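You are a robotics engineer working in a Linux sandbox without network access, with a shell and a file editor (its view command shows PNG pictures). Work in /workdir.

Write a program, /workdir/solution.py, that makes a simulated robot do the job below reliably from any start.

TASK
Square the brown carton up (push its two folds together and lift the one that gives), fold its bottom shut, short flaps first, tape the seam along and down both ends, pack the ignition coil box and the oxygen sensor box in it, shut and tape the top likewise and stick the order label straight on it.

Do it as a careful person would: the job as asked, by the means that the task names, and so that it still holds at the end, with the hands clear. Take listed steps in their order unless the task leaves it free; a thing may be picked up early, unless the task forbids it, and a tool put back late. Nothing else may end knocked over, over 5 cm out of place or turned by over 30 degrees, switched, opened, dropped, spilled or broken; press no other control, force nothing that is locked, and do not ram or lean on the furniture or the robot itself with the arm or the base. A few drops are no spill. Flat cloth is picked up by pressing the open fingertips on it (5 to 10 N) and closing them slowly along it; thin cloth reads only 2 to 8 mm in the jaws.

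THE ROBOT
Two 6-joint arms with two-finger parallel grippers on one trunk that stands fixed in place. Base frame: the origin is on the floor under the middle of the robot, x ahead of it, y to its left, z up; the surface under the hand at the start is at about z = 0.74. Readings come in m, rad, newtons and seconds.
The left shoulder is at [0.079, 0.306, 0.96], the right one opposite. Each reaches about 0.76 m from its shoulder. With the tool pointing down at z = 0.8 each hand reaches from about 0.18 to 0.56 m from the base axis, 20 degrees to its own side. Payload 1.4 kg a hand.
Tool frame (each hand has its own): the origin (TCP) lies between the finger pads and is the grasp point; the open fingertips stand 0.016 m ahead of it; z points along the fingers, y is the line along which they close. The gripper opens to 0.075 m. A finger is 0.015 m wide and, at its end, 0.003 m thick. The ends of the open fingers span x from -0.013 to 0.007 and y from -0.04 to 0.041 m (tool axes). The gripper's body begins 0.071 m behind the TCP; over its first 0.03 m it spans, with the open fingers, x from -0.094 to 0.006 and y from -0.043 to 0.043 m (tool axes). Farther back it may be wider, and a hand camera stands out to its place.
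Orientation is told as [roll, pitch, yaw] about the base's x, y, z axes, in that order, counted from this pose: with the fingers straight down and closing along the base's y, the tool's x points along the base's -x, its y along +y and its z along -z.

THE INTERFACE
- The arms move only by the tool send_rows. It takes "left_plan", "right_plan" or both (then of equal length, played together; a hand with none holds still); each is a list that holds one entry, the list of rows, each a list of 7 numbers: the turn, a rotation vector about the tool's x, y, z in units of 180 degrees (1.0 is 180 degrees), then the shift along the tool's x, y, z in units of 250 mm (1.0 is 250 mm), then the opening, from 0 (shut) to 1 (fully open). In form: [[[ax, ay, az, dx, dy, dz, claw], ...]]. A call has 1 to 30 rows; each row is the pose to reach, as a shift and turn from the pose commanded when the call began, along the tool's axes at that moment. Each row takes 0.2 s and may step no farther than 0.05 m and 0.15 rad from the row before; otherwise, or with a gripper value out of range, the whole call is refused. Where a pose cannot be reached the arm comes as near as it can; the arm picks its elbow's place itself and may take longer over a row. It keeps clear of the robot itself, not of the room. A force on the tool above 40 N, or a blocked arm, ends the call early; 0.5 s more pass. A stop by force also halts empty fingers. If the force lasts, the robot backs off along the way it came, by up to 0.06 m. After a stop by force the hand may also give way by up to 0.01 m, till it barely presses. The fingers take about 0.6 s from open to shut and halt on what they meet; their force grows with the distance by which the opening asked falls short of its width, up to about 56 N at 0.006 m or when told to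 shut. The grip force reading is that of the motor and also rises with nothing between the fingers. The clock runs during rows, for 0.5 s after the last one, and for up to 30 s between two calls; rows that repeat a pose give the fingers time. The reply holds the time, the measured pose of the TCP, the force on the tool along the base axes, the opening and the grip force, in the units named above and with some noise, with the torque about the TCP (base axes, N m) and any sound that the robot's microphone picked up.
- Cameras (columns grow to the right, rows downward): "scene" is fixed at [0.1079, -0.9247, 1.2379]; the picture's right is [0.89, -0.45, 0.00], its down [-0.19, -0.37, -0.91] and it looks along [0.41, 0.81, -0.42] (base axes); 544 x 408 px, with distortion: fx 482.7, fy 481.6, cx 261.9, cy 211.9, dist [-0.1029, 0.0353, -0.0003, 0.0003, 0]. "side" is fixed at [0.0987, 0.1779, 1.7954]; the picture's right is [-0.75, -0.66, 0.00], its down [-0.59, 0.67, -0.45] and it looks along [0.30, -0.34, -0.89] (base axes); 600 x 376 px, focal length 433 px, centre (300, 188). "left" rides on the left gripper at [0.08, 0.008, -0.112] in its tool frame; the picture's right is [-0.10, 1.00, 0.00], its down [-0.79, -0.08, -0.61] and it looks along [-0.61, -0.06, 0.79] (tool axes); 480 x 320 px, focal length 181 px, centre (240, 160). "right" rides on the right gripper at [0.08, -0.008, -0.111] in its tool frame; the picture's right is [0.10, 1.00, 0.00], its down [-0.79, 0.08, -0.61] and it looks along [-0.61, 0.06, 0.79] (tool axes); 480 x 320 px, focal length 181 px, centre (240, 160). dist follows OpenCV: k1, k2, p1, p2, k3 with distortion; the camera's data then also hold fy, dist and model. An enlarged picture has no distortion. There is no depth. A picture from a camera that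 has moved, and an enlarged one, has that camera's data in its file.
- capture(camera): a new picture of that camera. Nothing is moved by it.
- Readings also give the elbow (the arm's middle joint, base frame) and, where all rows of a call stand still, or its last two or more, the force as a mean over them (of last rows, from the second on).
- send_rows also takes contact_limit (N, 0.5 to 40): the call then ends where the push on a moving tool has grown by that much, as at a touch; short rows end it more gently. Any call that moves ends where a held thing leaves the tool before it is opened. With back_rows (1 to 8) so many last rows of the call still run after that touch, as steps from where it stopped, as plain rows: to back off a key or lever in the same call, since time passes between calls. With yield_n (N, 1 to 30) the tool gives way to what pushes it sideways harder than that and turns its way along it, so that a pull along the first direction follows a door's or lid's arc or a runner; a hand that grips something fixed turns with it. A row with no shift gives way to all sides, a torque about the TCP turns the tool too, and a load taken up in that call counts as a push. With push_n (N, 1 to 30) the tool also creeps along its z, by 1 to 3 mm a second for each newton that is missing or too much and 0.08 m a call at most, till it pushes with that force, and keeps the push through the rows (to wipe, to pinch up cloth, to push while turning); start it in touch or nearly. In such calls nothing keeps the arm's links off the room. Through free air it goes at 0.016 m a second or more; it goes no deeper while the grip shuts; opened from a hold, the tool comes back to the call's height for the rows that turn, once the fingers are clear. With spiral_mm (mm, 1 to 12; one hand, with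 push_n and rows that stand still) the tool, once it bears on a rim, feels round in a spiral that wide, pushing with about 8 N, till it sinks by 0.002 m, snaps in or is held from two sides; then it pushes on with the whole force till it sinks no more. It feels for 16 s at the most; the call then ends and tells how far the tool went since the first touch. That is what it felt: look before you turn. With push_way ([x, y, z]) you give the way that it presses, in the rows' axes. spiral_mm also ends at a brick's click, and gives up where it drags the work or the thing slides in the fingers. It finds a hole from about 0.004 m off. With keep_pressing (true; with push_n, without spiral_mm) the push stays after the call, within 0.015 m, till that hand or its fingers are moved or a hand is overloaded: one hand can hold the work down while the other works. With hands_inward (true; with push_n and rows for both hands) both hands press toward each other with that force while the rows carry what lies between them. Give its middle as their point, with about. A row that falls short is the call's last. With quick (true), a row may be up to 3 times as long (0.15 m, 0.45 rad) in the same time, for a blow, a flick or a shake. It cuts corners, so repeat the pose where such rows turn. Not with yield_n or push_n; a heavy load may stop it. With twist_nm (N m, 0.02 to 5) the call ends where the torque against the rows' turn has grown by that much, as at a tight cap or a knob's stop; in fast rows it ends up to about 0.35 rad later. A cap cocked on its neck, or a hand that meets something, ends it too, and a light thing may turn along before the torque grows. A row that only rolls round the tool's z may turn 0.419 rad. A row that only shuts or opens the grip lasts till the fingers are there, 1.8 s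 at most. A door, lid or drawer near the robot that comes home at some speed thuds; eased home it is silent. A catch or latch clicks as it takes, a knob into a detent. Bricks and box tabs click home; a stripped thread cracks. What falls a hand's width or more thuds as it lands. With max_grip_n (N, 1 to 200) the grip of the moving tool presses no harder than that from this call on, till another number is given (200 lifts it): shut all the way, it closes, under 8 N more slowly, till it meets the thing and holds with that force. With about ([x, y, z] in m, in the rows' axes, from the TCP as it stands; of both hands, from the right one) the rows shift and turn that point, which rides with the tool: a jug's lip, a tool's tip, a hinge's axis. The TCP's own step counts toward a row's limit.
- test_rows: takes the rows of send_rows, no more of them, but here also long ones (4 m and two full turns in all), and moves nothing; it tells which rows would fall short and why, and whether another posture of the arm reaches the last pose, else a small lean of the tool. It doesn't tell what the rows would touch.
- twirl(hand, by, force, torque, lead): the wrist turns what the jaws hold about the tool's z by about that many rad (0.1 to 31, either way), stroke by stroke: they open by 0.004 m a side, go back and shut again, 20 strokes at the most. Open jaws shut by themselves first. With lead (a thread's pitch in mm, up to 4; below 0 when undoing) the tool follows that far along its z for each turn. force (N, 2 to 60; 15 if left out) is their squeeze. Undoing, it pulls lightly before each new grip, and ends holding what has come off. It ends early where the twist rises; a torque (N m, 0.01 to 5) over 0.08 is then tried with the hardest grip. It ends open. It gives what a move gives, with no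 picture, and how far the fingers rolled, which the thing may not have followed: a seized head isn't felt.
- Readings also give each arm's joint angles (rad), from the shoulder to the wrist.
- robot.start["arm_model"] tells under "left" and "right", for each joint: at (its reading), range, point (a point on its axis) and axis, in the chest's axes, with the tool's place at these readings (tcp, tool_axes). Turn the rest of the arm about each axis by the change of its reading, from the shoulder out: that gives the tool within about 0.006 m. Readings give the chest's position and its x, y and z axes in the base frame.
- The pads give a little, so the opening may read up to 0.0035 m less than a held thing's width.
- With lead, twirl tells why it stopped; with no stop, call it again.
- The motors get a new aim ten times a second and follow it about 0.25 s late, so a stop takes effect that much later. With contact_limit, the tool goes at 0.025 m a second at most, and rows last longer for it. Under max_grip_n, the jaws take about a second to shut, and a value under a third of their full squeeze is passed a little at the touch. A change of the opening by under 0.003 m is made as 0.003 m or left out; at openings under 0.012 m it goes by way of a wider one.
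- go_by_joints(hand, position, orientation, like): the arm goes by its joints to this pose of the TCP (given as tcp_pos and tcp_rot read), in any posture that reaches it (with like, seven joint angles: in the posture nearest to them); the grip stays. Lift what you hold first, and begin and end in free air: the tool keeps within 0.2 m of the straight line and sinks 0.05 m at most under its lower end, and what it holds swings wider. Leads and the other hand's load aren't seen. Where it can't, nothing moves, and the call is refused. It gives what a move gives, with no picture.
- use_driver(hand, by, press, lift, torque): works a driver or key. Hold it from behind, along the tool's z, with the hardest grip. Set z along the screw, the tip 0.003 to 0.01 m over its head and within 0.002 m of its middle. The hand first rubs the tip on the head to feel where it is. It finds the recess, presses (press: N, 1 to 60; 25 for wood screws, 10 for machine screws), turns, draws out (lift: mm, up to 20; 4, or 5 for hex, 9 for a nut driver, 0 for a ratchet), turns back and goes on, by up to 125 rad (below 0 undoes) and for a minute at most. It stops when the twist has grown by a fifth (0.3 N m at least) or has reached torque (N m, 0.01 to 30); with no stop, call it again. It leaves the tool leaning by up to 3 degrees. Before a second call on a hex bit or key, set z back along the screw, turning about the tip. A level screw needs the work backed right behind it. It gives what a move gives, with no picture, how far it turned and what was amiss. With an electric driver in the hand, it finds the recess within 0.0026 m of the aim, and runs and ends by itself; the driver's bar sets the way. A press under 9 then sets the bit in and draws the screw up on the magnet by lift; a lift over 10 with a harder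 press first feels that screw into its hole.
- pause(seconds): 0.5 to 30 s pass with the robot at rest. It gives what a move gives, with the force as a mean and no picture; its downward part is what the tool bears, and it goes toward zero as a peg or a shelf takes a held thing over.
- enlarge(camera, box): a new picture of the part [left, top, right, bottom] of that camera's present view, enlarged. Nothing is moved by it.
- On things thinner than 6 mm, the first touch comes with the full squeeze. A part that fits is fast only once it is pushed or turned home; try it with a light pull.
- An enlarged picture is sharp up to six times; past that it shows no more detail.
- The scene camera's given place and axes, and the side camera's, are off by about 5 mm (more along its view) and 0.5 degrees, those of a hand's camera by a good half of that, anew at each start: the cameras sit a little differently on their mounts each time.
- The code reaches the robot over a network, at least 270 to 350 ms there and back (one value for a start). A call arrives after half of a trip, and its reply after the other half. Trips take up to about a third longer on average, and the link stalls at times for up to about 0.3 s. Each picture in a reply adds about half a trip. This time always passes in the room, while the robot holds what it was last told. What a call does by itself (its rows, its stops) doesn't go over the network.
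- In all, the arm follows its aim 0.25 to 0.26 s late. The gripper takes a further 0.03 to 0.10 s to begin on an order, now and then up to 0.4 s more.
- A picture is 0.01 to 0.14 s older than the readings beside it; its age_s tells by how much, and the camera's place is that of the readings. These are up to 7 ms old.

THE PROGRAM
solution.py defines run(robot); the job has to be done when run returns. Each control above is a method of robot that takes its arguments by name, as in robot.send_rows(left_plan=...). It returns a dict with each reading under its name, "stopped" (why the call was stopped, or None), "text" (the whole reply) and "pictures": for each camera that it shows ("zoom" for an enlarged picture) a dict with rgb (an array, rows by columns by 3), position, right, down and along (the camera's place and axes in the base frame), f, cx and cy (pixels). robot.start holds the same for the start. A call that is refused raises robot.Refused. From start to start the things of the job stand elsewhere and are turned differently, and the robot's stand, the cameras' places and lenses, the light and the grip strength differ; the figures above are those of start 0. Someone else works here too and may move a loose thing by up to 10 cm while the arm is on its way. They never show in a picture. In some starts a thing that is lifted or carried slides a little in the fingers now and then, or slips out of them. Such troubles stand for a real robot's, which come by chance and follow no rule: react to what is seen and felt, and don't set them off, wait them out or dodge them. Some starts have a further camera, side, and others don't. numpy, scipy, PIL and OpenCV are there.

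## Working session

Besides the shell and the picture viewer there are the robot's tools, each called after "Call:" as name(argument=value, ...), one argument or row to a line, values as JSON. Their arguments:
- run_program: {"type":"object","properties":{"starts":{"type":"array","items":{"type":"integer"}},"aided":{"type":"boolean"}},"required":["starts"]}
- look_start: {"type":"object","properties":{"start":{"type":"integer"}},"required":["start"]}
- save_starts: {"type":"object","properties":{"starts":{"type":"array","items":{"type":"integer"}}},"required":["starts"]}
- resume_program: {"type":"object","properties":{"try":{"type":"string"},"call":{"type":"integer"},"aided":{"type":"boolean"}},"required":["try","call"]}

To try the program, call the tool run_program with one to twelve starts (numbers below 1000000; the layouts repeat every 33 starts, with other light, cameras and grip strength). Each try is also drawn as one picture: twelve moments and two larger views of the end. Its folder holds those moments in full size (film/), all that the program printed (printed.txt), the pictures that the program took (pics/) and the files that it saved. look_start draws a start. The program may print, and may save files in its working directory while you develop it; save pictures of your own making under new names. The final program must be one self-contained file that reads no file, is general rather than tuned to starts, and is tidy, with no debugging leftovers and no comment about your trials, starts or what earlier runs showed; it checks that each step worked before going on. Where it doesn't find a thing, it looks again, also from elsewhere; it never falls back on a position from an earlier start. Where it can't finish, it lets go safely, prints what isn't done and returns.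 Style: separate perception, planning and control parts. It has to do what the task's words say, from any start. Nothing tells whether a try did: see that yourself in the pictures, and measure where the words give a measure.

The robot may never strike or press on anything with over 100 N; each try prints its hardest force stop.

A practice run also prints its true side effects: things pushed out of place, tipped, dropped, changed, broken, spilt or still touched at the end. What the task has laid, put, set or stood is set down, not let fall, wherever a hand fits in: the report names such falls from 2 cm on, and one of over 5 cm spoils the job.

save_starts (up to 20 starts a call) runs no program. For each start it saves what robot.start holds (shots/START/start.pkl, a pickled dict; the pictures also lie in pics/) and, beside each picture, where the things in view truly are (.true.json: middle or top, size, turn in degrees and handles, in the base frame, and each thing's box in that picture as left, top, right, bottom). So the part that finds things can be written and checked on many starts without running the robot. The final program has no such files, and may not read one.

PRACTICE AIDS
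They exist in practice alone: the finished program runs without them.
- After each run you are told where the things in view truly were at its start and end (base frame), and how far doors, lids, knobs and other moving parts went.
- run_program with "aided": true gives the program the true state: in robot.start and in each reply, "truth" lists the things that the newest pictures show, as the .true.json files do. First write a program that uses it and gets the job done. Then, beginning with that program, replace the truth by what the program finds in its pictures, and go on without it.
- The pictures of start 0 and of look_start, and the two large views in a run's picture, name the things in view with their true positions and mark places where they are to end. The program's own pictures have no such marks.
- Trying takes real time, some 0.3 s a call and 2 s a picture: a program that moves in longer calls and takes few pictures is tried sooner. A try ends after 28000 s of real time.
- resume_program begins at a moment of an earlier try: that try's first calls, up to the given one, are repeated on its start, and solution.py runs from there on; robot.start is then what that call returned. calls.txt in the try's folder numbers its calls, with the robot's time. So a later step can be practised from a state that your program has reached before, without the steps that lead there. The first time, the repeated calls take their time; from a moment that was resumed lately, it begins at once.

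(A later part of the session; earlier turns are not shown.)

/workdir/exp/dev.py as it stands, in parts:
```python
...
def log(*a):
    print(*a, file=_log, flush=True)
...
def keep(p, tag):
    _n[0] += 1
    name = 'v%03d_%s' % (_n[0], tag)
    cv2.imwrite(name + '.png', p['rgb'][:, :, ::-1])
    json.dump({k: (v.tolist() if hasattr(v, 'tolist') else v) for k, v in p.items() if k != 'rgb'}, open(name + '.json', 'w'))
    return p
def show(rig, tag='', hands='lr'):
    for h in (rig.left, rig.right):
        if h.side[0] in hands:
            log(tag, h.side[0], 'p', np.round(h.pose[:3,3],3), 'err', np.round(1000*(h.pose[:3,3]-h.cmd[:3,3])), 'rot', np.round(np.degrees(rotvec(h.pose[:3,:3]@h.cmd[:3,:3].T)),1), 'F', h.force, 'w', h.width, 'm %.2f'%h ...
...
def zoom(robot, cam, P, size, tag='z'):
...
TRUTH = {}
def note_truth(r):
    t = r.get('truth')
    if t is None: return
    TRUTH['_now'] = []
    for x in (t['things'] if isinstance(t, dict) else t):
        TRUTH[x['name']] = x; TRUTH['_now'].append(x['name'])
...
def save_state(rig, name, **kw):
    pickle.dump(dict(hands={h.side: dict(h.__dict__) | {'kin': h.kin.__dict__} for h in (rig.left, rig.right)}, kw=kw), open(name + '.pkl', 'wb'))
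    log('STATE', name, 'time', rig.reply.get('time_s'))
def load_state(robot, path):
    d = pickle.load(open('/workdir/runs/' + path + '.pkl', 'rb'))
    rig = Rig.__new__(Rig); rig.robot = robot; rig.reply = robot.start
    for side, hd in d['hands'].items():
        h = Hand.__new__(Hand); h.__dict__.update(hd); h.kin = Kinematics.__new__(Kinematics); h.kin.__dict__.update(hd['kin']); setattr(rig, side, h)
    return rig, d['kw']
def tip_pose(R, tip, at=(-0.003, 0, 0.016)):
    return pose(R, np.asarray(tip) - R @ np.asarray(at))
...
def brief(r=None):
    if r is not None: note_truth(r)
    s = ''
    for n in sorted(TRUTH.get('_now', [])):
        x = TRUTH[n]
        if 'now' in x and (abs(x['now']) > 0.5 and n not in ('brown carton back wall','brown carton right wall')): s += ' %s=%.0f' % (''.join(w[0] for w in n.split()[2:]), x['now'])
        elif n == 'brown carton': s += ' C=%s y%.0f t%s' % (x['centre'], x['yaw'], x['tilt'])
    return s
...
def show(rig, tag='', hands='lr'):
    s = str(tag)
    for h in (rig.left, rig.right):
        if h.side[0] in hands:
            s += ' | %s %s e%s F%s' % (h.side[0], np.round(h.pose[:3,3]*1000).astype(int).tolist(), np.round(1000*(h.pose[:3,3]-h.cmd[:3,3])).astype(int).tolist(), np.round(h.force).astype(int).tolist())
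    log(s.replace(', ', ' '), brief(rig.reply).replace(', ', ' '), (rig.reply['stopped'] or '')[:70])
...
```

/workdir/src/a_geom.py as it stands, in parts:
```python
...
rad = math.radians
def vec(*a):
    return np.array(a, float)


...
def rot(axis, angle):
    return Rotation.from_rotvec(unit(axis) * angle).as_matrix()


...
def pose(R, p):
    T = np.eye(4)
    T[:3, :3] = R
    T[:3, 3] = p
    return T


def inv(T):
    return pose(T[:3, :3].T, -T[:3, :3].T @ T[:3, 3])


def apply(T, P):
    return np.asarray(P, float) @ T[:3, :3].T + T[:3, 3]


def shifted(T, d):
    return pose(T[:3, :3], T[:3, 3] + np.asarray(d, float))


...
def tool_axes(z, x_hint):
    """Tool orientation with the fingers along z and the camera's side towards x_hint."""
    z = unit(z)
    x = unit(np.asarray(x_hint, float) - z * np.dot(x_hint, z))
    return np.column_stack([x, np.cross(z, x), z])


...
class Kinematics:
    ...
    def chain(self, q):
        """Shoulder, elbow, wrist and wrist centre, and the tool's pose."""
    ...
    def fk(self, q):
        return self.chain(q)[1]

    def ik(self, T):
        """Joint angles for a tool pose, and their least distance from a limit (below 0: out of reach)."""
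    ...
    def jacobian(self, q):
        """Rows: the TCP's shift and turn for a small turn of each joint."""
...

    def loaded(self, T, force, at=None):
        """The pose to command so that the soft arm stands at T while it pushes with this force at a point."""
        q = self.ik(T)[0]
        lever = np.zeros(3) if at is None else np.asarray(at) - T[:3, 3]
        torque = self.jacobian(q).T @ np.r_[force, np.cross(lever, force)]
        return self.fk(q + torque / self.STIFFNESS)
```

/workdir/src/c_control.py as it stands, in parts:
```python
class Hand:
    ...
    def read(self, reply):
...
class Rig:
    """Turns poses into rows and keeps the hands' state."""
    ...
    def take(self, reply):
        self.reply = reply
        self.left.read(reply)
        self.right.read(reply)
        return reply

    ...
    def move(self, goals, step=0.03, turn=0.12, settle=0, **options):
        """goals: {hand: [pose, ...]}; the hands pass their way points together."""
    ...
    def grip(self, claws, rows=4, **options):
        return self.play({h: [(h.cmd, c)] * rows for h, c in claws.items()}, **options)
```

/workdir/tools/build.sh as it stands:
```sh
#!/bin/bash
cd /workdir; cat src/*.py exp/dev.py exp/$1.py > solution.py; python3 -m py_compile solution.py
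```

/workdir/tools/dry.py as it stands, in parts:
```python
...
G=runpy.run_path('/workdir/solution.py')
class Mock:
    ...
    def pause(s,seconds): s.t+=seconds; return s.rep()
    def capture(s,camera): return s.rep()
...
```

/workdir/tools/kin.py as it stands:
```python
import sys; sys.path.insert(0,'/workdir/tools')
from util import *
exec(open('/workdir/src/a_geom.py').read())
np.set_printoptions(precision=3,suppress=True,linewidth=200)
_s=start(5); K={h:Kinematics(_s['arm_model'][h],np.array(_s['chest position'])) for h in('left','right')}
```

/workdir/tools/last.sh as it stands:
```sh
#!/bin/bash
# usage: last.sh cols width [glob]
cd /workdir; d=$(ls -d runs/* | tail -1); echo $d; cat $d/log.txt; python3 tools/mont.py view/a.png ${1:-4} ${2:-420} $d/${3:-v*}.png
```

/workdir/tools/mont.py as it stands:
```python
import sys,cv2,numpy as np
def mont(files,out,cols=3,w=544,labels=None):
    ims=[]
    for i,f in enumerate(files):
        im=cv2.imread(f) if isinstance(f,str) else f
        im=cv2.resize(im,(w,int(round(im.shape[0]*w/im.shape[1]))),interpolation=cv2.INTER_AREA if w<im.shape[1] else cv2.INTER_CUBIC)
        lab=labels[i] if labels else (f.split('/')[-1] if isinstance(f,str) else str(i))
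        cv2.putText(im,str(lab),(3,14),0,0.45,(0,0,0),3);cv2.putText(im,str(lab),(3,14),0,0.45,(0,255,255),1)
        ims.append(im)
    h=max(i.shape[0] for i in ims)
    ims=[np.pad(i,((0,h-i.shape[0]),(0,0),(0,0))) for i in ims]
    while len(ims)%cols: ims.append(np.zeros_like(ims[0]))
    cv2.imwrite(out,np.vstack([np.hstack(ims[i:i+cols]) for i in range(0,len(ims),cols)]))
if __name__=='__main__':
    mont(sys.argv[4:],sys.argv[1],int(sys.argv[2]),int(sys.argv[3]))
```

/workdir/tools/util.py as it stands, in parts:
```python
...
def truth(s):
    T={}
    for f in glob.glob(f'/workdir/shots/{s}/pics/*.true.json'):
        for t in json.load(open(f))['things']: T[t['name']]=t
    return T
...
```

View /workdir/view/a.png

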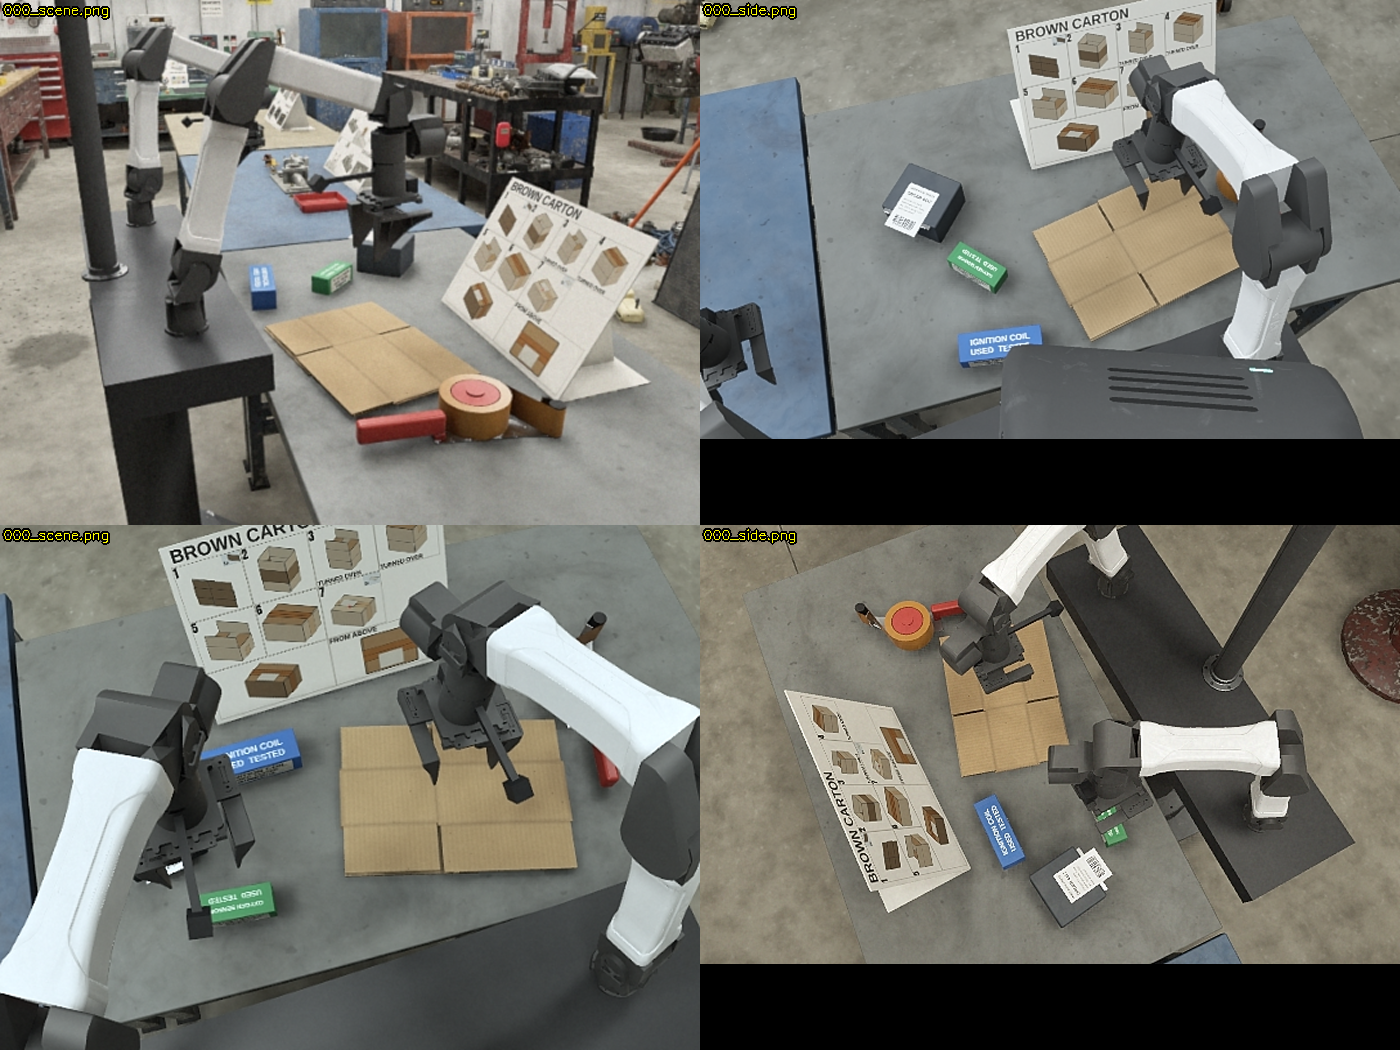

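```bash
cd /workdir && cat >> exp/dev.py <<'E'
def gunpose(c,phi,s,z,lam):
    w=vec(math.cos(phi),math.sin(phi),0); u=np.cross(Z,w)
    gx=-Z*math.cos(lam)-u*math.sin(lam); R=np.column_stack([gx,np.cross(-w,gx),-w])
    return pose(R,vec(*c,z)+u*s-R@vec(.1415,-.0505,0))
def gun_truth():
    t=TRUTH.get('red tape gun'); return t and (t['centre'],t['yaw'],t['tilt'])
def joint_path(h,T,n=8):
    q0=h.kin.ik(h.cmd)[0]; q1=h.kin.ik(T)[0]
    return [h.kin.fk(q0+(q1-q0)*k/n) for k in range(1,n+1)]
E
cat > exp/e4.py <<'E'
def run(robot):
    rig=Rig(robot); L,R=rig.left,rig.right; note_truth(robot.start)
    t=TRUTH['red tape gun']; G=pose(rot(Z,rad(t['yaw'])),t['centre'])
    g0=pose(tool_axes(-Z,-X),(-.055,-.0125,0)); tt=rad(15)
    g1=pose(tool_axes((math.sin(tt),0,-math.cos(tt)),X),(-.055,-.0125,0))
    rig.move({R:[shifted(G@g0,(0,0,.1)),G@g0]}); show(rig,'at','r')
    rig.grip({R:0}); show(rig,'shut','r'); log(R.width,R.squeeze)
    c=apply(G,(.035,0,0)); Rz=rot(Z,rad(48)); G2=pose(Rz,c-Rz@c)@G
    rig.move({R:[shifted(G@g0,(0,0,.04))]}); rig.take(robot.pause(seconds=1)); show(rig,'lift','r')
    zoom(robot,'scene',c,0.3); log(gun_truth())
    rig.move({R:[shifted(G2@g0,(0,0,.04)),G2@g0]}); show(rig,'down','r')
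    rig.grip({R:1}); rig.move({R:[shifted(R.cmd,(0,0,.1))]})
    zoom(robot,'scene',c,0.3); log(gun_truth(),G2[:3,3])
    t=TRUTH['red tape gun']; G2=pose(rot(Z,rad(t['yaw'])),t['centre'])
    rig.move({R:joint_path(R,shifted(G2@g1,(0,0,.1)))+[G2@g1]}); show(rig,'at','r')
    rig.grip({R:0}); show(rig,'shut','r'); log(R.width,R.squeeze)
    keep(robot.capture(camera='right')['pictures']['right'],'r')
    rig.move({R:[shifted(R.cmd,(0,0,.12))]}); rig.take(robot.pause(seconds=1)); show(rig,'lift','r')
    zoom(robot,'scene',c+Z*.1,0.35); log(gun_truth())
    cc=(0.41,-0.30); phi=rad(40)
    T=gunpose(cc,phi,-.07,.81,rad(30))@g1
    L.claw=0
    o=tool_axes((.5,-.6,-1),(-1,.5,0))
    rig.move({R:joint_path(R,T),L:joint_path(L,tip_pose(o,(.46,-.12,.80)))}); rig.take(robot.pause(seconds=1)); show(rig,'ready')
    rig.move({L:[tip_pose(o,(.46,-.12,.73))]},contact_limit=4); 
    rig.move({L:[L.kin.loaded(L.pose,-15*Z)]}); show(rig,'pin')
    zoom(robot,'scene',(.43,-.33,.87),0.4); log(gun_truth(),gunpose(cc,phi,-.07,.81,rad(30))[:3,3])
    keep(robot.capture(camera='right')['pictures']['right'],'r')
    save_state(rig,'ready',g1=g1)
E
tools/build.sh e4 && python3 tools/dry.py 21
```

```text
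DRY FAIL RuntimeError('right hand cannot reach [ 0.3553 -0.5512  0.8702] (array([-0.8684,  0.2932,  2.0032,  0.6628,  1.4203,  2.0823]), -0.022824685374790654)')
  346 rig.move({R:joint_path(R,shifted(G2@g1,(0,0,.1)))+[G2@g1]}); show(rig,'at','r')
  229 return self.play(plans, **options)
  318 r = _play3(self, plans, **o)
```

```bash
cd /workdir && sed -i "/G2=pose(rot(Z,rad(t\['yaw'\])),t\['centre'\])/d" exp/e4.py && tools/build.sh e4 && python3 tools/dry.py 21
```

```text
dry ok 23 calls 38 s
```

Call:
run_program(
  starts=[21],
  aided=true,
)

```text
start 21: the program ran to its end; ended at 49 s after 23 calls; force stops 0; side effects: wj carton left top is still touched; wj gun is still touched; picture: runs/016_start21/film.png
truly, at the start (base frame, m): ignition coil box middle [0.278, 0.033, 0.762], turned -103.0 degrees; brown carton inside top [0.325, -0.22, 0.818], turned -84.0 degrees; oxygen sensor box middle [0.442, 0.027, 0.76], turned 38.0 degrees; order label middle [0.579, 0.111, 0.815], turned -135.0 degrees; brown carton back wall middle [0.385, -0.364, 0.751], turned to 178.0 degrees (shut 90.0, open 0.0); brown carton back bottom flap middle [0.297, -0.373, 0.751], turned to 0.0 degrees (shut 90.0, open 0.0); brown carton right wall middle [0.388, -0.394, 0.744], turned to 2.0 degrees (shut 90.0, open 0.0); brown carton back top flap middle [0.473, -0.355, 0.751], turned to 0.0 degrees (shut 90.0, open 0.0); brown carton left wall middle [0.366, -0.185, 0.748], turned to 2.0 degrees (shut 90.0, open 0.0); brown carton right bottom flap middle [0.304, -0.403, 0.744], turned to -0.0 degrees (shut 90.0, open 0.0); brown carton front bottom flap middle [0.281, -0.224, 0.742], turned to 0.0 degrees (shut 90.0, open 0.0); brown carton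 front top flap middle [0.458, -0.206, 0.742], turned to 0.0 degrees (shut 90.0, open 0.0); brown carton left bottom flap middle [0.282, -0.194, 0.748], turned to 0.0 degrees (shut 90.0, open 0.0); brown carton left top flap middle [0.451, -0.176, 0.748], turned to 0.0 degrees (shut 90.0, open 0.0); red tape gun middle [0.401, -0.558, 0.769], turned -11.0 degrees; leaflet middle [0.702, -0.367, 0.873], turned -94.0 degrees
truly, at the end (base frame, m): ignition coil box middle [0.278, 0.033, 0.762], turned -103.0 degrees; brown carton inside top [0.326, -0.22, 0.819], turned -85.0 degrees; oxygen sensor box middle [0.442, 0.027, 0.76], turned 38.0 degrees; order label middle [0.579, 0.111, 0.815], turned -135.0 degrees; brown carton left top flap middle [0.452, -0.178, 0.748], turned to 0.4 degrees (shut 90.0, open 0.0); red tape gun middle [0.408, -0.335, 0.915], turned -70.0 degrees; brown carton front top flap middle [0.459, -0.207, 0.742], turned to -0.0 degrees (shut 90.0, open 0.0); brown carton left wall middle [0.367, -0.186, 0.748], turned to 2.0 degrees (shut 90.0, open 0.0); brown carton left bottom flap middle [0.283, -0.194, 0.748], turned to 0.0 degrees (shut 90.0, open 0.0); brown carton front bottom flap middle [0.282, -0.224, 0.742], turned to -0.0 degrees (shut 90.0, open 0.0); brown carton back wall middle [0.385, -0.365, 0.751], turned to 178.0 degrees (shut 90.0, open 0.0); brown carton back top flap middle [0.473, -0.357, 0.751], turned to -0.0 degrees (shut 90.0, open 0.0); brown carton right wall middle [0.388, -0.395, 0.744], turned to 2.0 degrees (shut 90.0, open 0.0); brown carton back bottom flap middle [0.296, -0.374, 0.751], turned to -0.0 degrees (shut 90.0, open 0.0); brown carton right top flap middle [0.472, -0.387, 0.744], turned to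 0.0 degrees (shut 90.0, open 0.0); label feeder middle [0.602, 0.087, 0.777], turned -135.0 degrees
truly, parts that move: brown carton back wall turns from 90 (shut) to 0 (open) degrees: 178 at the start, 178 to 178 on the way, 178 at the end; brown carton back bottom flap turns from 90 (shut) to 0 (open) degrees: 0 at the start, 0 to 0 on the way, -0 at the end; brown carton right wall turns from 90 (shut) to 0 (open) degrees: 2 at the start, 2 to 2 on the way, 2 at the end; brown carton back top flap turns from 90 (shut) to 0 (open) degrees: 0 at the start, 0 to 0 on the way, -0 at the end; brown carton left wall turns from 90 (shut) to 0 (open) degrees: 2 at the start, 2 to 2 on the way, 2 at the end; brown carton right bottom flap turns from 90 (shut) to 0 (open) degrees: -0 at the start, -0 to -0 on the way, 0 at the end; brown carton front bottom flap turns from 90 (shut) to 0 (open) degrees: 0 at the start, 0 to 0 on the way, -0 at the end; brown carton front top flap turns from 90 (shut) to 0 (open) degrees: 0 at the start, 0 to 0 on the way, -0 at the end
```

```bash
cd /workdir && tools/last.sh 3 520
```

```text
runs/016_start21
at | r [345 -562 777] e[1 -2 8] F[-1 1 1]  lw=2 
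shut | r [346 -562 776] e[2 -2 7] F[-1 1 2]  lw=2 
0.0216 54.6
lift | r [333 -551 791] e[-12 9 -18] F[0 -1 -5]  lw=2 
([0.387, -0.546, 0.78], -11.0, 4)
down | r [373 -628 777] e[2 1 8] F[-1 0 3]  lw=2 
([0.405, -0.582, 0.769], 38.0, 0) [ 0.4074 -0.5857  0.769 ]
at | r [374 -633 773] e[3 -4 4] F[-1 0 2]  lw=2 
shut | r [374 -632 774] e[3 -3 5] F[-1 0 4]  lw=2 
0.0216 54.4
lift | r [367 -631 868] e[-4 -2 -21] F[0 0 -5]  
([0.399, -0.584, 0.86], 38.0, 3)
ready | l [451 -110 813] e[0 2 2] F[-1 1 1] | r [401 -302 969] e[-12 2 -30] F[1 0 -4]  lw=2 
pin | l [453 -110 760] e[57 -62 81] F[0 -1 12] | r [394 -301 957] e[-18 3 -42] F[0 0 -2]  lw=2 
([0.408, -0.335, 0.915], -70.0, 83) [ 0.4376 -0.3329  0.9578]
STATE ready time 47.8
```

View /workdir/view/a.png

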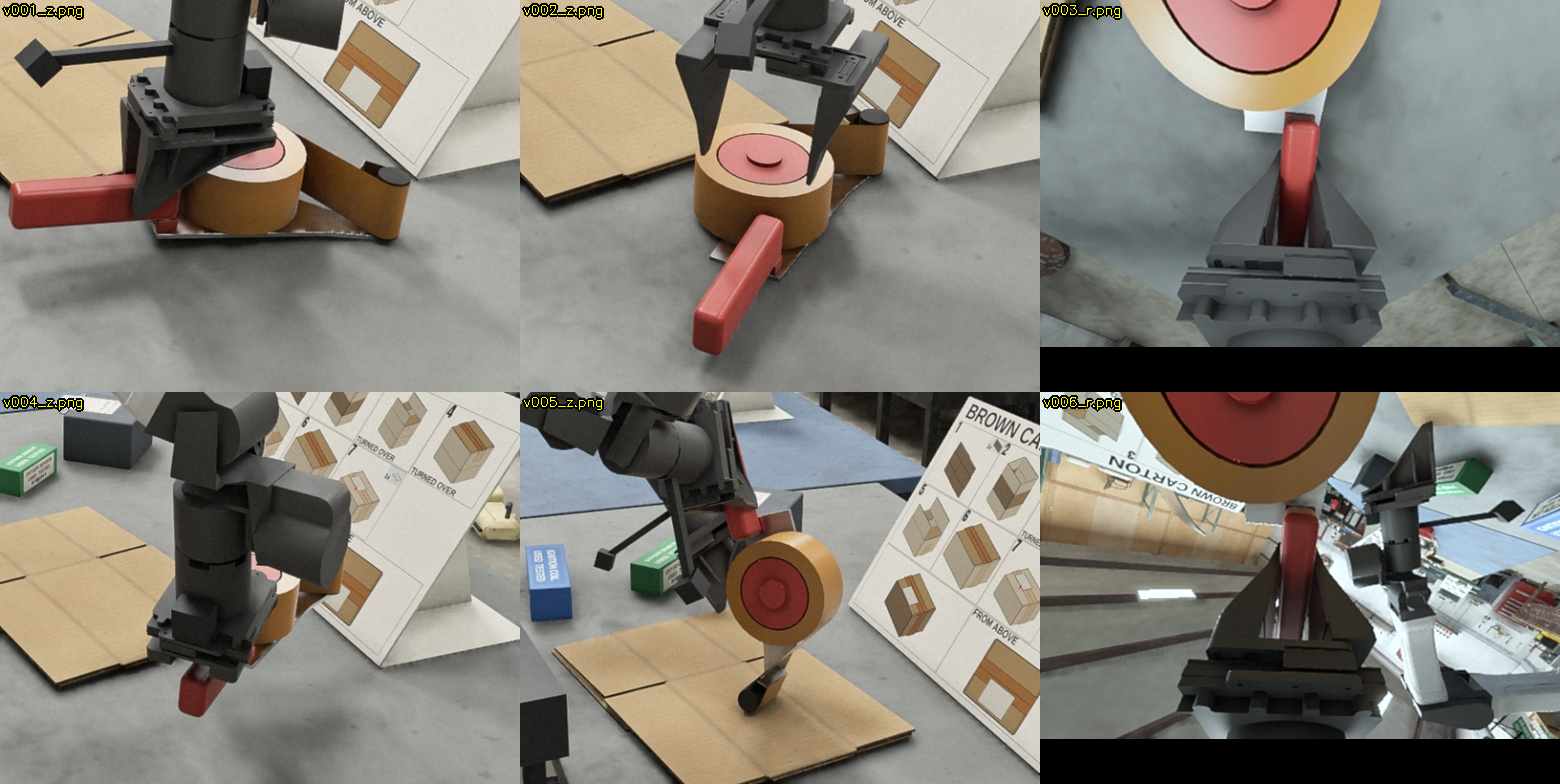

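```bash
cd /workdir && python3 - <<'E'
import re
s=open('src/a_geom.py').read()
i=s.index('    def loaded(')
s=s[:i]+'''    def loaded(self, T, *loads):
        """The pose to command so that the soft arm stands at T while it exerts these (force, point) loads."""
        q = self.ik(T)[0]
        wrench = sum((np.r_[f, np.cross(np.asarray(p) - T[:3, 3], f)] for f, p in loads), np.zeros(6))
        return self.fk(q + self.jacobian(q).T @ wrench / self.STIFFNESS)
'''
open('src/a_geom.py','w').write(s)
E
tail -4 runs/016_start21/calls.txt
cat > exp/e5.py <<'E'
def run(robot):
    rig,kw=load_state(robot,'016_start21/ready'); L,R=rig.left,rig.right; g1=kw['g1']
    cc=(0.41,-0.30); phi=rad(40); u=vec(-math.sin(phi),math.cos(phi),0)
    def cmd(s,z,lam,N=0,T=0):
        G=gunpose(cc,phi,s,z,rad(lam))
        return R.kin.loaded(G@g1,(Z*4.5,apply(G,(.02,0,0))),(-Z*N+u*T,apply(G,(.1415,-.0505,0))))
    def st(tag):
        G=R.pose@inv(g1); p=apply(G,(.1415,-.0505,0))
        log(tag,'s %.3f w %.3f z %.3f lam %.0f'%((p[:2]-cc)@u[:2],(p[:2]-cc)@vec(u[1],-u[0]),p[2],math.degrees(math.atan2(-G[:3,0]@u,-G[2,0]))),'F',R.force,'Fu %.1f'%(R.force@u),rig.reply['stopped'],brief(rig.reply))
    def look(): zoom(robot,'scene',(.42,-.31,.79),0.2)
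    st('start'); look()
    rig.move({R:[cmd(-.07,.80,30)]},settle=2); st('air'); look()
    rig.move({R:[cmd(-.07,.765,30,4)]},step=.01,settle=2); st('press'); look()
    for s in(-.04,0,.04):
        rig.move({R:[cmd(s,.765,30,4)]},step=.008,settle=2); st('go'); look()
    save_state(rig,'laid',g1=g1)
    for lam in (0,-20,-35,-50):
        try: rig.move({R:[cmd(.04,.765,lam,4)]},step=.01,settle=2); st('tilt'); look()
        except RuntimeError as e: log(e); break
    rig.move({R:[shifted(R.cmd,(0,0,.08))]},step=.01,settle=2); st('lift'); look()
E
tools/build.sh e5 && python3 tools/dry.py 21 016_start21/ready; cat /tmp/dry/log.txt | tail -3
```

```text
20 45.9 s send_rows
21 47.8 s send_rows
22 48.1 s enlarge
23 48.6 s capture
dry ok 21 calls 26 s
tilt s 0.017 w 0.004 z 0.757 lam -30 F [ 0.   0.6 -0.5] Fu 0.5 None  lw=2
tilt s 0.019 w 0.003 z 0.751 lam -44 F [ 0.   0.6 -0.5] Fu 0.5 None  lw=2
lift s 0.019 w 0.003 z 0.831 lam -44 F [ 0.   0.6 -0.5] Fu 0.5 None  lw=2
```

Call:
resume_program(
  try="016_start21",
  call=21,
  aided=true,
)

```text
start 21: the program ran to its end; ended at 79 s after 22 calls; force stops 0; side effects: wj carton left top is still touched; wj gun is still touched; picture: runs/017_start21/film.png
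truly, at the start (base frame, m): ignition coil box middle [0.278, 0.033, 0.762], turned -103.0 degrees; brown carton inside top [0.325, -0.22, 0.818], turned -84.0 degrees; oxygen sensor box middle [0.442, 0.027, 0.76], turned 38.0 degrees; order label middle [0.579, 0.111, 0.815], turned -135.0 degrees; brown carton back wall middle [0.385, -0.364, 0.751], turned to 178.0 degrees (shut 90.0, open 0.0); brown carton back bottom flap middle [0.297, -0.373, 0.751], turned to 0.0 degrees (shut 90.0, open 0.0); brown carton right wall middle [0.388, -0.394, 0.744], turned to 2.0 degrees (shut 90.0, open 0.0); brown carton back top flap middle [0.473, -0.355, 0.751], turned to 0.0 degrees (shut 90.0, open 0.0); brown carton left wall middle [0.366, -0.185, 0.748], turned to 2.0 degrees (shut 90.0, open 0.0); brown carton right bottom flap middle [0.304, -0.403, 0.744], turned to -0.0 degrees (shut 90.0, open 0.0); brown carton front bottom flap middle [0.281, -0.224, 0.742], turned to 0.0 degrees (shut 90.0, open 0.0); brown carton front top flap middle [0.458, -0.206, 0.742], turned to 0.0 degrees (shut 90.0, open 0.0); brown carton left bottom flap middle [0.282, -0.194, 0.748], turned to 0.0 degrees (shut 90.0, open 0.0); brown carton left top flap middle [0.451, -0.176, 0.748], turned to 0.0 degrees (shut 90.0, open 0.0); red tape gun middle [0.401, -0.558, 0.769], turned -11.0 degrees; leaflet middle [0.702, -0.367, 0.873], turned -94.0 degrees
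truly, at the end (base frame, m): ignition coil box middle [0.278, 0.033, 0.762], turned -103.0 degrees; brown carton inside top [0.326, -0.22, 0.819], turned -84.0 degrees; oxygen sensor box middle [0.442, 0.027, 0.76], turned 38.0 degrees; order label middle [0.579, 0.111, 0.815], turned -135.0 degrees; brown carton left top flap middle [0.452, -0.178, 0.748], turned to 0.4 degrees (shut 90.0, open 0.0); red tape gun middle [0.446, -0.372, 0.838], turned 135.0 degrees; brown carton front top flap middle [0.459, -0.207, 0.742], turned to 0.0 degrees (shut 90.0, open 0.0); brown carton left wall middle [0.367, -0.186, 0.748], turned to 2.0 degrees (shut 90.0, open 0.0); brown carton back top flap middle [0.473, -0.356, 0.751], turned to 0.5 degrees (shut 90.0, open 0.0); brown carton right top flap middle [0.472, -0.387, 0.744], turned to -0.1 degrees (shut 90.0, open 0.0); brown carton back wall middle [0.385, -0.365, 0.751], turned to 178.0 degrees (shut 90.0, open 0.0); brown carton right wall middle [0.388, -0.395, 0.744], turned to 2.0 degrees (shut 90.0, open 0.0); brown carton left bottom flap middle [0.283, -0.194, 0.748], turned to 0.0 degrees (shut 90.0, open 0.0); brown carton front bottom flap middle [0.282, -0.224, 0.742], turned to 0.0 degrees (shut 90.0, open 0.0); brown carton right bottom flap middle [0.303, -0.403, 0.744], turned to 0.0 degrees (shut 90.0, open 0.0); brown carton back bottom flap middle [0.296, -0.374, 0.751], turned to -0.0 degrees (shut 90.0, open 0.0)
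truly, parts that move: brown carton back wall turns from 90 (shut) to 0 (open) degrees: 178 at the start, 178 to 178 on the way, 178 at the end; brown carton back bottom flap turns from 90 (shut) to 0 (open) degrees: 0 at the start, 0 to 0 on the way, -0 at the end; brown carton right wall turns from 90 (shut) to 0 (open) degrees: 2 at the start, 2 to 2 on the way, 2 at the end; brown carton back top flap turns from 90 (shut) to 0 (open) degrees: 0 at the start, 0 to 0.5 on the way, 0.5 at the end; brown carton left wall turns from 90 (shut) to 0 (open) degrees: 2 at the start, 2 to 2 on the way, 2 at the end; brown carton right bottom flap turns from 90 (shut) to 0 (open) degrees: -0 at the start, -0 to -0 on the way, 0 at the end; brown carton front bottom flap turns from 90 (shut) to 0 (open) degrees: 0 at the start, 0 to 0 on the way, 0 at the end; brown carton front top flap turns from 90 (shut) to 0 (open) degrees: 0 at the start, 0 to 0 on the way, 0 at the end
```

```bash
cd /workdir && tools/last.sh 4 400
```

```text
runs/017_start21
start s -0.019 w -0.034 z 0.760 lam 19 F [ 0.1 -0.1 -1.5] Fu -0.1 None  lw=2
air s -0.040 w -0.024 z 0.769 lam 23 F [ 0.   0.2 -3.7] Fu 0.2 None  lw=2
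press s -0.055 w -0.010 z 0.755 lam 27 F [-0.8  0.2  3.2] Fu 0.7 None  lw=2
go s -0.027 w -0.011 z 0.755 lam 27 F [ 1.8 -1.   2.2] Fu -1.9 None  lw=2
go s 0.021 w -0.011 z 0.756 lam 26 F [ 1.3 -0.4  0.5] Fu -1.1 None  lw=2
go s 0.069 w -0.011 z 0.757 lam 24 F [ 0.9 -0.3  0.9] Fu -0.8 None  lw=2
STATE laid time 62.1
tilt s 0.055 w -0.001 z 0.763 lam -3 F [-0.1  0.5  4.2] Fu 0.4 None  lw=2
tilt s 0.103 w -0.018 z 0.769 lam -32 F [0.1 2.  4.4] Fu 1.5 None  lw=2
tilt s 0.087 w -0.013 z 0.776 lam -43 F [-1.3  2.5  9.1] Fu 2.8 None  lw=2
tilt s 0.075 w -0.011 z 0.813 lam -60 F [ 1.1 -0.9 13.2] Fu -1.4 None  lw=2
lift s 0.064 w -0.017 z 0.807 lam -55 F [-0.1  0.9 -2. ] Fu 0.8 None  lw=2
```

View /workdir/view/a.png

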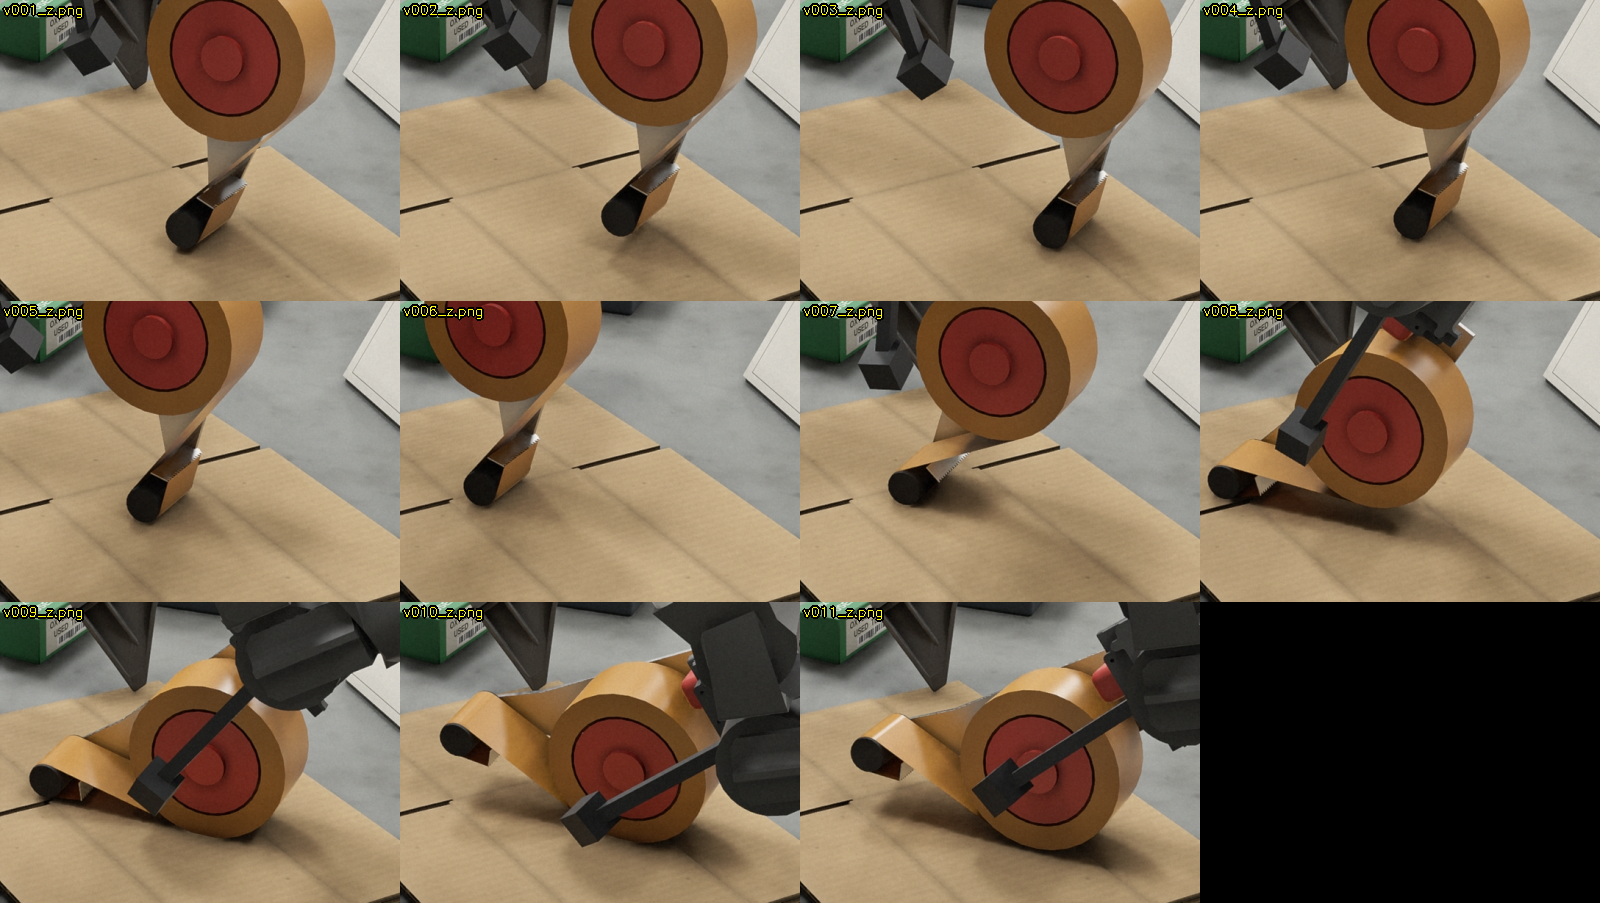

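```bash
cd /workdir
cat tools/lay.py | head -40; python3 - <<'E'
import sys; sys.path.insert(0,'/workdir/tools')
from kin import *
for s in range(33):
    T=truth(s); f=lambda k:('%5.2f %5.2f %4d'%(*T[k].get('centre',T[k].get('top'))[:2],T[k]['yaw']) if k in T else ' '*16)
    print('%2d'%s,'|'.join(f(k) for k in('brown carton inside','ignition coil box','oxygen sensor box','order label','leaflet')), [k for k in T if 'carton' not in k and k not in('ignition coil box','oxygen sensor box','order label','leaflet','label feeder','red tape gun')])
E
```

```text
import json,glob,pickle,numpy as np
for s in range(33):
    T={}
    for f in glob.glob(f'shots/{s}/pics/*.true.json'):
        for t in json.load(open(f))['things']: T[t['name']]=t
    st=pickle.load(open(f'shots/{s}/start.pkl','rb'))
    def g(n):
        t=T.get(n)
        if not t: return '-'
        c=t.get('centre',t.get('top'))
        return f"({c[0]:.2f},{c[1]:.2f},{c[2]:.3f}) {t['yaw']:.0f}"
    others=[n for n in T if not n.startswith('brown') and n not in('ignition coil box','oxygen sensor box','order label','scrap tray')]
    print(s,'C',g('brown carton inside'),T['brown carton inside']['size'],'I',g('ignition coil box'),'O',g('oxygen sensor box'),'L',g('order label'),'S',g('scrap tray'),others,'side' in st['pictures'])
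 0  0.35 -0.28  -51| 0.30  0.01  -84| 0.48  0.00 -116| 0.65  0.01  -74|                 ['scrap tray']
 1  0.47 -0.17 -119| 0.45  0.08 -153| 0.69 -0.01 -177| 0.68  0.14  -83|                 []
 2  0.49 -0.21 -128| 0.46  0.00  -40| 0.50  0.16   51| 0.69  0.06 -113|                 []
 3  0.47  0.01  -96| 0.39  0.32  121| 0.35  0.15   93| 0.51  0.23  -89|                 []
 4  0.36  0.04 -101| 0.36  0.20 -164| 0.57  0.15   10| 0.61  0.27  -64|                 []
 5  0.37 -0.19  -85| 0.30  0.12  -90| 0.51  0.05 -115| 0.62  0.16  -76|                 []
 6  0.41  0.00  -81| 0.45  0.22   29| 0.65  0.10 -155| 0.62  0.23  -94|                 []
 7  0.44 -0.22 -148| 0.33  0.00   90| 0.45 -0.02 -178| 0.53  0.13  -93|                 []
 8  0.41 -0.26 -105| 0.39  0.08   89| 0.48 -0.07  127| 0.62  0.02 -131|                 []
 9  0.42 -0.27 -115| 0.35  0.02   74| 0.47  0.01  106| 0.61  0.01  -60|                 []
10  0.32 -0.16  -91| 0.34  0.23  -71| 0.37  0.06   12| 0.48  0.22  -80|                 []
11  0.31 -0.06  -67| 0.28  0.22  -95| 0.37  0.21  -94| 0.49  0.26  -81|                 []
12  0.35 -0.12  -59| 0.31  0.17  -70| 0.48  0.10  153| 0.44  0.27  -61|                 []
13  0.36 -0.13 -106| 0.54  0.07  -91| 0.32  0.15   83| 0.42  0.24  -83| 0.72 -0.10  -89 []
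14  0.46 -0.08  -90| 0.43  0.17   11| 0.60  0.10 -152| 0.61  0.23  -90|                 []
15  0.45 -0.12  -96| 0.29  0.04  -91| 0.42  0.16  -53| 0.62  0.15  -68|                 []
16  0.39 -0.10  -83| 0.46  0.22  170| 0.40  0.09  -17| 0.67  0.14  -66|                 []
17  0.45 -0.19  -70| 0.50  0.12 -113| 0.67 -0.00 -137| 0.66  0.19 -111|                 []
18  0.28 -0.09  -62| 0.49  0.07 -155| 0.33  0.15   57| 0.47  0.27  -71|                 []
19  0.42 -0.27  -61| 0.41  0.01   77| 0.47  0.22  108| 0.63  0.11  -65|                 []
20  0.50 -0.07 -117| 0.37  0.20 -102| 0.57  0.10 -164| 0.48  0.30  -81|                 []
21  0.33 -0.22  -84| 0.28  0.03 -103| 0.44  0.03   38| 0.58  0.11 -135| 0.70 -0.37  -94 []
22  0.36 -0.02  -69| 0.28  0.24  -96| 0.49  0.22 -107| 0.60  0.17 -124|                 []
23  0.52 -0.16 -124| 0.49  0.03  -32| 0.45  0.25   20| 0.64  0.14  -76|                 []
24  0.45 -0.19  -12| 0.38  0.10  -92| 0.52  0.09  -91| 0.59  0.09  -92|                 []
25  0.39 -0.23 -113| 0.43  0.20  117| 0.42 -0.03 -132| 0.55  0.07 -126|                 []
26  0.43 -0.14  -99| 0.43  0.09  173| 0.44  0.21  152| 0.66  0.15  -85|                 []
27  0.36 -0.15 -106| 0.32  0.12 -111| 0.52  0.07 -163| 0.45  0.22  -96|                 []
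28  0.44 -0.11  -64| 0.39  0.19  -91| 0.52  0.22  -10| 0.63  0.30 -103|                 []
29  0.46 -0.28  -89| 0.36 -0.03   23| 0.60 -0.01 -169| 0.46  0.14  -99|                 []
30  0.30 -0.06  -76| 0.23  0.16  -77| 0.38  0.15  -54| 0.52  0.17 -106|                 []
31  0.43 -0.25 -105| 0.40  0.09  -75| 0.39 -0.08   -4| 0.52  0.16  -62|                 []
32  0.47 -0.07 -114| 0.43  0.26  -26| 0.44  0.10    0| 0.59  0.27 -114|                 []
```

```bash
cd /workdir && cat > tools/pinchsearch.py <<'E'
import sys; sys.path.insert(0,'/workdir/tools')
from kin import *
def beam(P): return np.linalg.norm(np.maximum(0,np.array([P[0]-0.17,abs(P[1])-0.43,P[2]-0.856])))
SPH=[((.085,0,-.123),.025),((-.09,.04,-.06),.012),((-.09,-.04,-.06),.012),((0,.04,-.075),.012),((0,-.04,-.075),.012),((-.044,0,-.11),.032)]
def clear(k,T):
    q,m=k.ik(T); p,_=k.chain(q)
    S=[(apply(T,c),r) for c,r in SPH]+[(p[2],.045),(p[3],.045)]
    pl=rot(Z,k.mirror*q[0])@rot(Y,q[1]+q[2]+q[3]-math.pi); ax=pl@X
    S+=[(p[3]+ax*.064*s,.035) for s in(1,)]
    return m,min(beam(c)-r for c,r in S),min(c[2]-r-.74 for c,r in S)
def pinch(c,psi,side,al,a0,beta,flat,lift=.015):
    ey=rot(Z,psi)@Y; ex=rot(Z,psi)@X; inward=-side*ey
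    Rr=rot(ey,al+a0); z=math.cos(beta)*(Rr@ex)+math.sin(beta)*inward
    R=tool_axes(z,flat*inward); h=.075*abs(math.cos(al))+.126*abs(math.sin(al))+(lift if 0<al<1.57 else 0)
    tip=vec(*c,.74+h)+side*ey*.105
    return pose(R,tip-R@vec(.002,0,.016))
if __name__=='__main__':
  for c in((.41,-.15),(.44,-.15),(.41,-.08)):
   for psi in(0,15,30):
    for h,side in(('left',1),('right',-1)):
      out=[]
      for flat in(1,-1):
        for a0 in(0,10,20,30,40):
          for b0 in (30,45,60,75):
            for b1 in (30,45,60,75):
              if flat<0 and min(b0,b1)<55: continue
              r=np.array([clear(K[h],pinch(c,rad(psi),side,rad(a),rad(a0),rad(b0+(b1-b0)*a/90),flat)) for a in(0,20,45,70,90)]).min(0)
              out.append((round(min(r[0],.3)+min(r[1]-.02,.02)*5+min(r[2]-.015,.03)*5,2),flat,a0,b0,b1,r.round(3).tolist()))
      out=[o for o in out if o[5][0]>.03 and o[5][1]>.02 and o[5][2]>.01]
      out.sort(reverse=True); print(c,psi,h,len(out),out[:2])
E
python3 tools/pinchsearch.py
```

```text
(0.41, -0.15) 0 left 6 [(0.55, -1, 40, 60, 60, [0.369, 0.066, 0.048]), (np.float64(0.53), -1, 40, 60, 75, [0.281, 0.066, 0.048])]
(0.41, -0.15) 0 right 9 [(np.float64(0.26), 1, 20, 45, 30, [0.124, 0.058, 0.022]), (np.float64(0.24), 1, 20, 45, 45, [0.106, 0.058, 0.022])]
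(0.41, -0.15) 15 left 2 [(np.float64(0.49), -1, 40, 60, 75, [0.284, 0.032, 0.048]), (np.float64(0.49), -1, 40, 60, 60, [0.284, 0.032, 0.048])]
(0.41, -0.15) 15 right 2 [(np.float64(0.23), 1, 10, 30, 30, [0.07, 0.064, 0.027]), (np.float64(0.2), 1, 10, 45, 30, [0.07, 0.103, 0.022])]
(0.41, -0.15) 30 left 0 []
(0.41, -0.15) 30 right 0 []
(0.44, -0.15) 0 left 10 [(0.55, -1, 40, 60, 60, [0.364, 0.089, 0.048]), (np.float64(0.51), -1, 40, 60, 75, [0.261, 0.089, 0.048])]
(0.44, -0.15) 0 right 9 [(np.float64(0.22), 1, 20, 30, 30, [0.034, 0.044, 0.032]), (np.float64(0.22), 1, 10, 60, 45, [0.118, 0.106, 0.016])]
(0.44, -0.15) 15 left 6 [(0.55, -1, 40, 60, 75, [0.344, 0.048, 0.048]), (0.55, -1, 40, 60, 60, [0.344, 0.048, 0.048])]
(0.44, -0.15) 15 right 0 []
(0.44, -0.15) 30 left 2 [(np.float64(0.5), -1, 40, 60, 75, [0.411, 0.029, 0.048]), (np.float64(0.5), -1, 40, 60, 60, [0.411, 0.029, 0.048])]
(0.44, -0.15) 30 right 0 []
(0.41, -0.08) 0 left 12 [(0.55, -1, 40, 60, 60, [0.311, 0.063, 0.048]), (np.float64(0.44), -1, 40, 60, 75, [0.185, 0.063, 0.048])]
(0.41, -0.08) 0 right 19 [(np.float64(0.37), 1, 20, 60, 60, [0.285, 0.082, 0.011]), (np.float64(0.37), 1, 20, 60, 45, [0.286, 0.082, 0.011])]
(0.41, -0.08) 15 left 2 [(np.float64(0.31), -1, 40, 60, 75, [0.117, 0.028, 0.048]), (np.float64(0.31), -1, 40, 60, 60, [0.117, 0.028, 0.048])]
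(0.41, -0.08) 15 right 4 [(np.float64(0.31), 1, 10, 45, 30, [0.172, 0.103, 0.022]), (np.float64(0.23), 1, 10, 45, 45, [0.098, 0.103, 0.022])]
(0.41, -0.08) 30 left 0 []
(0.41, -0.08) 30 right 0 []
```

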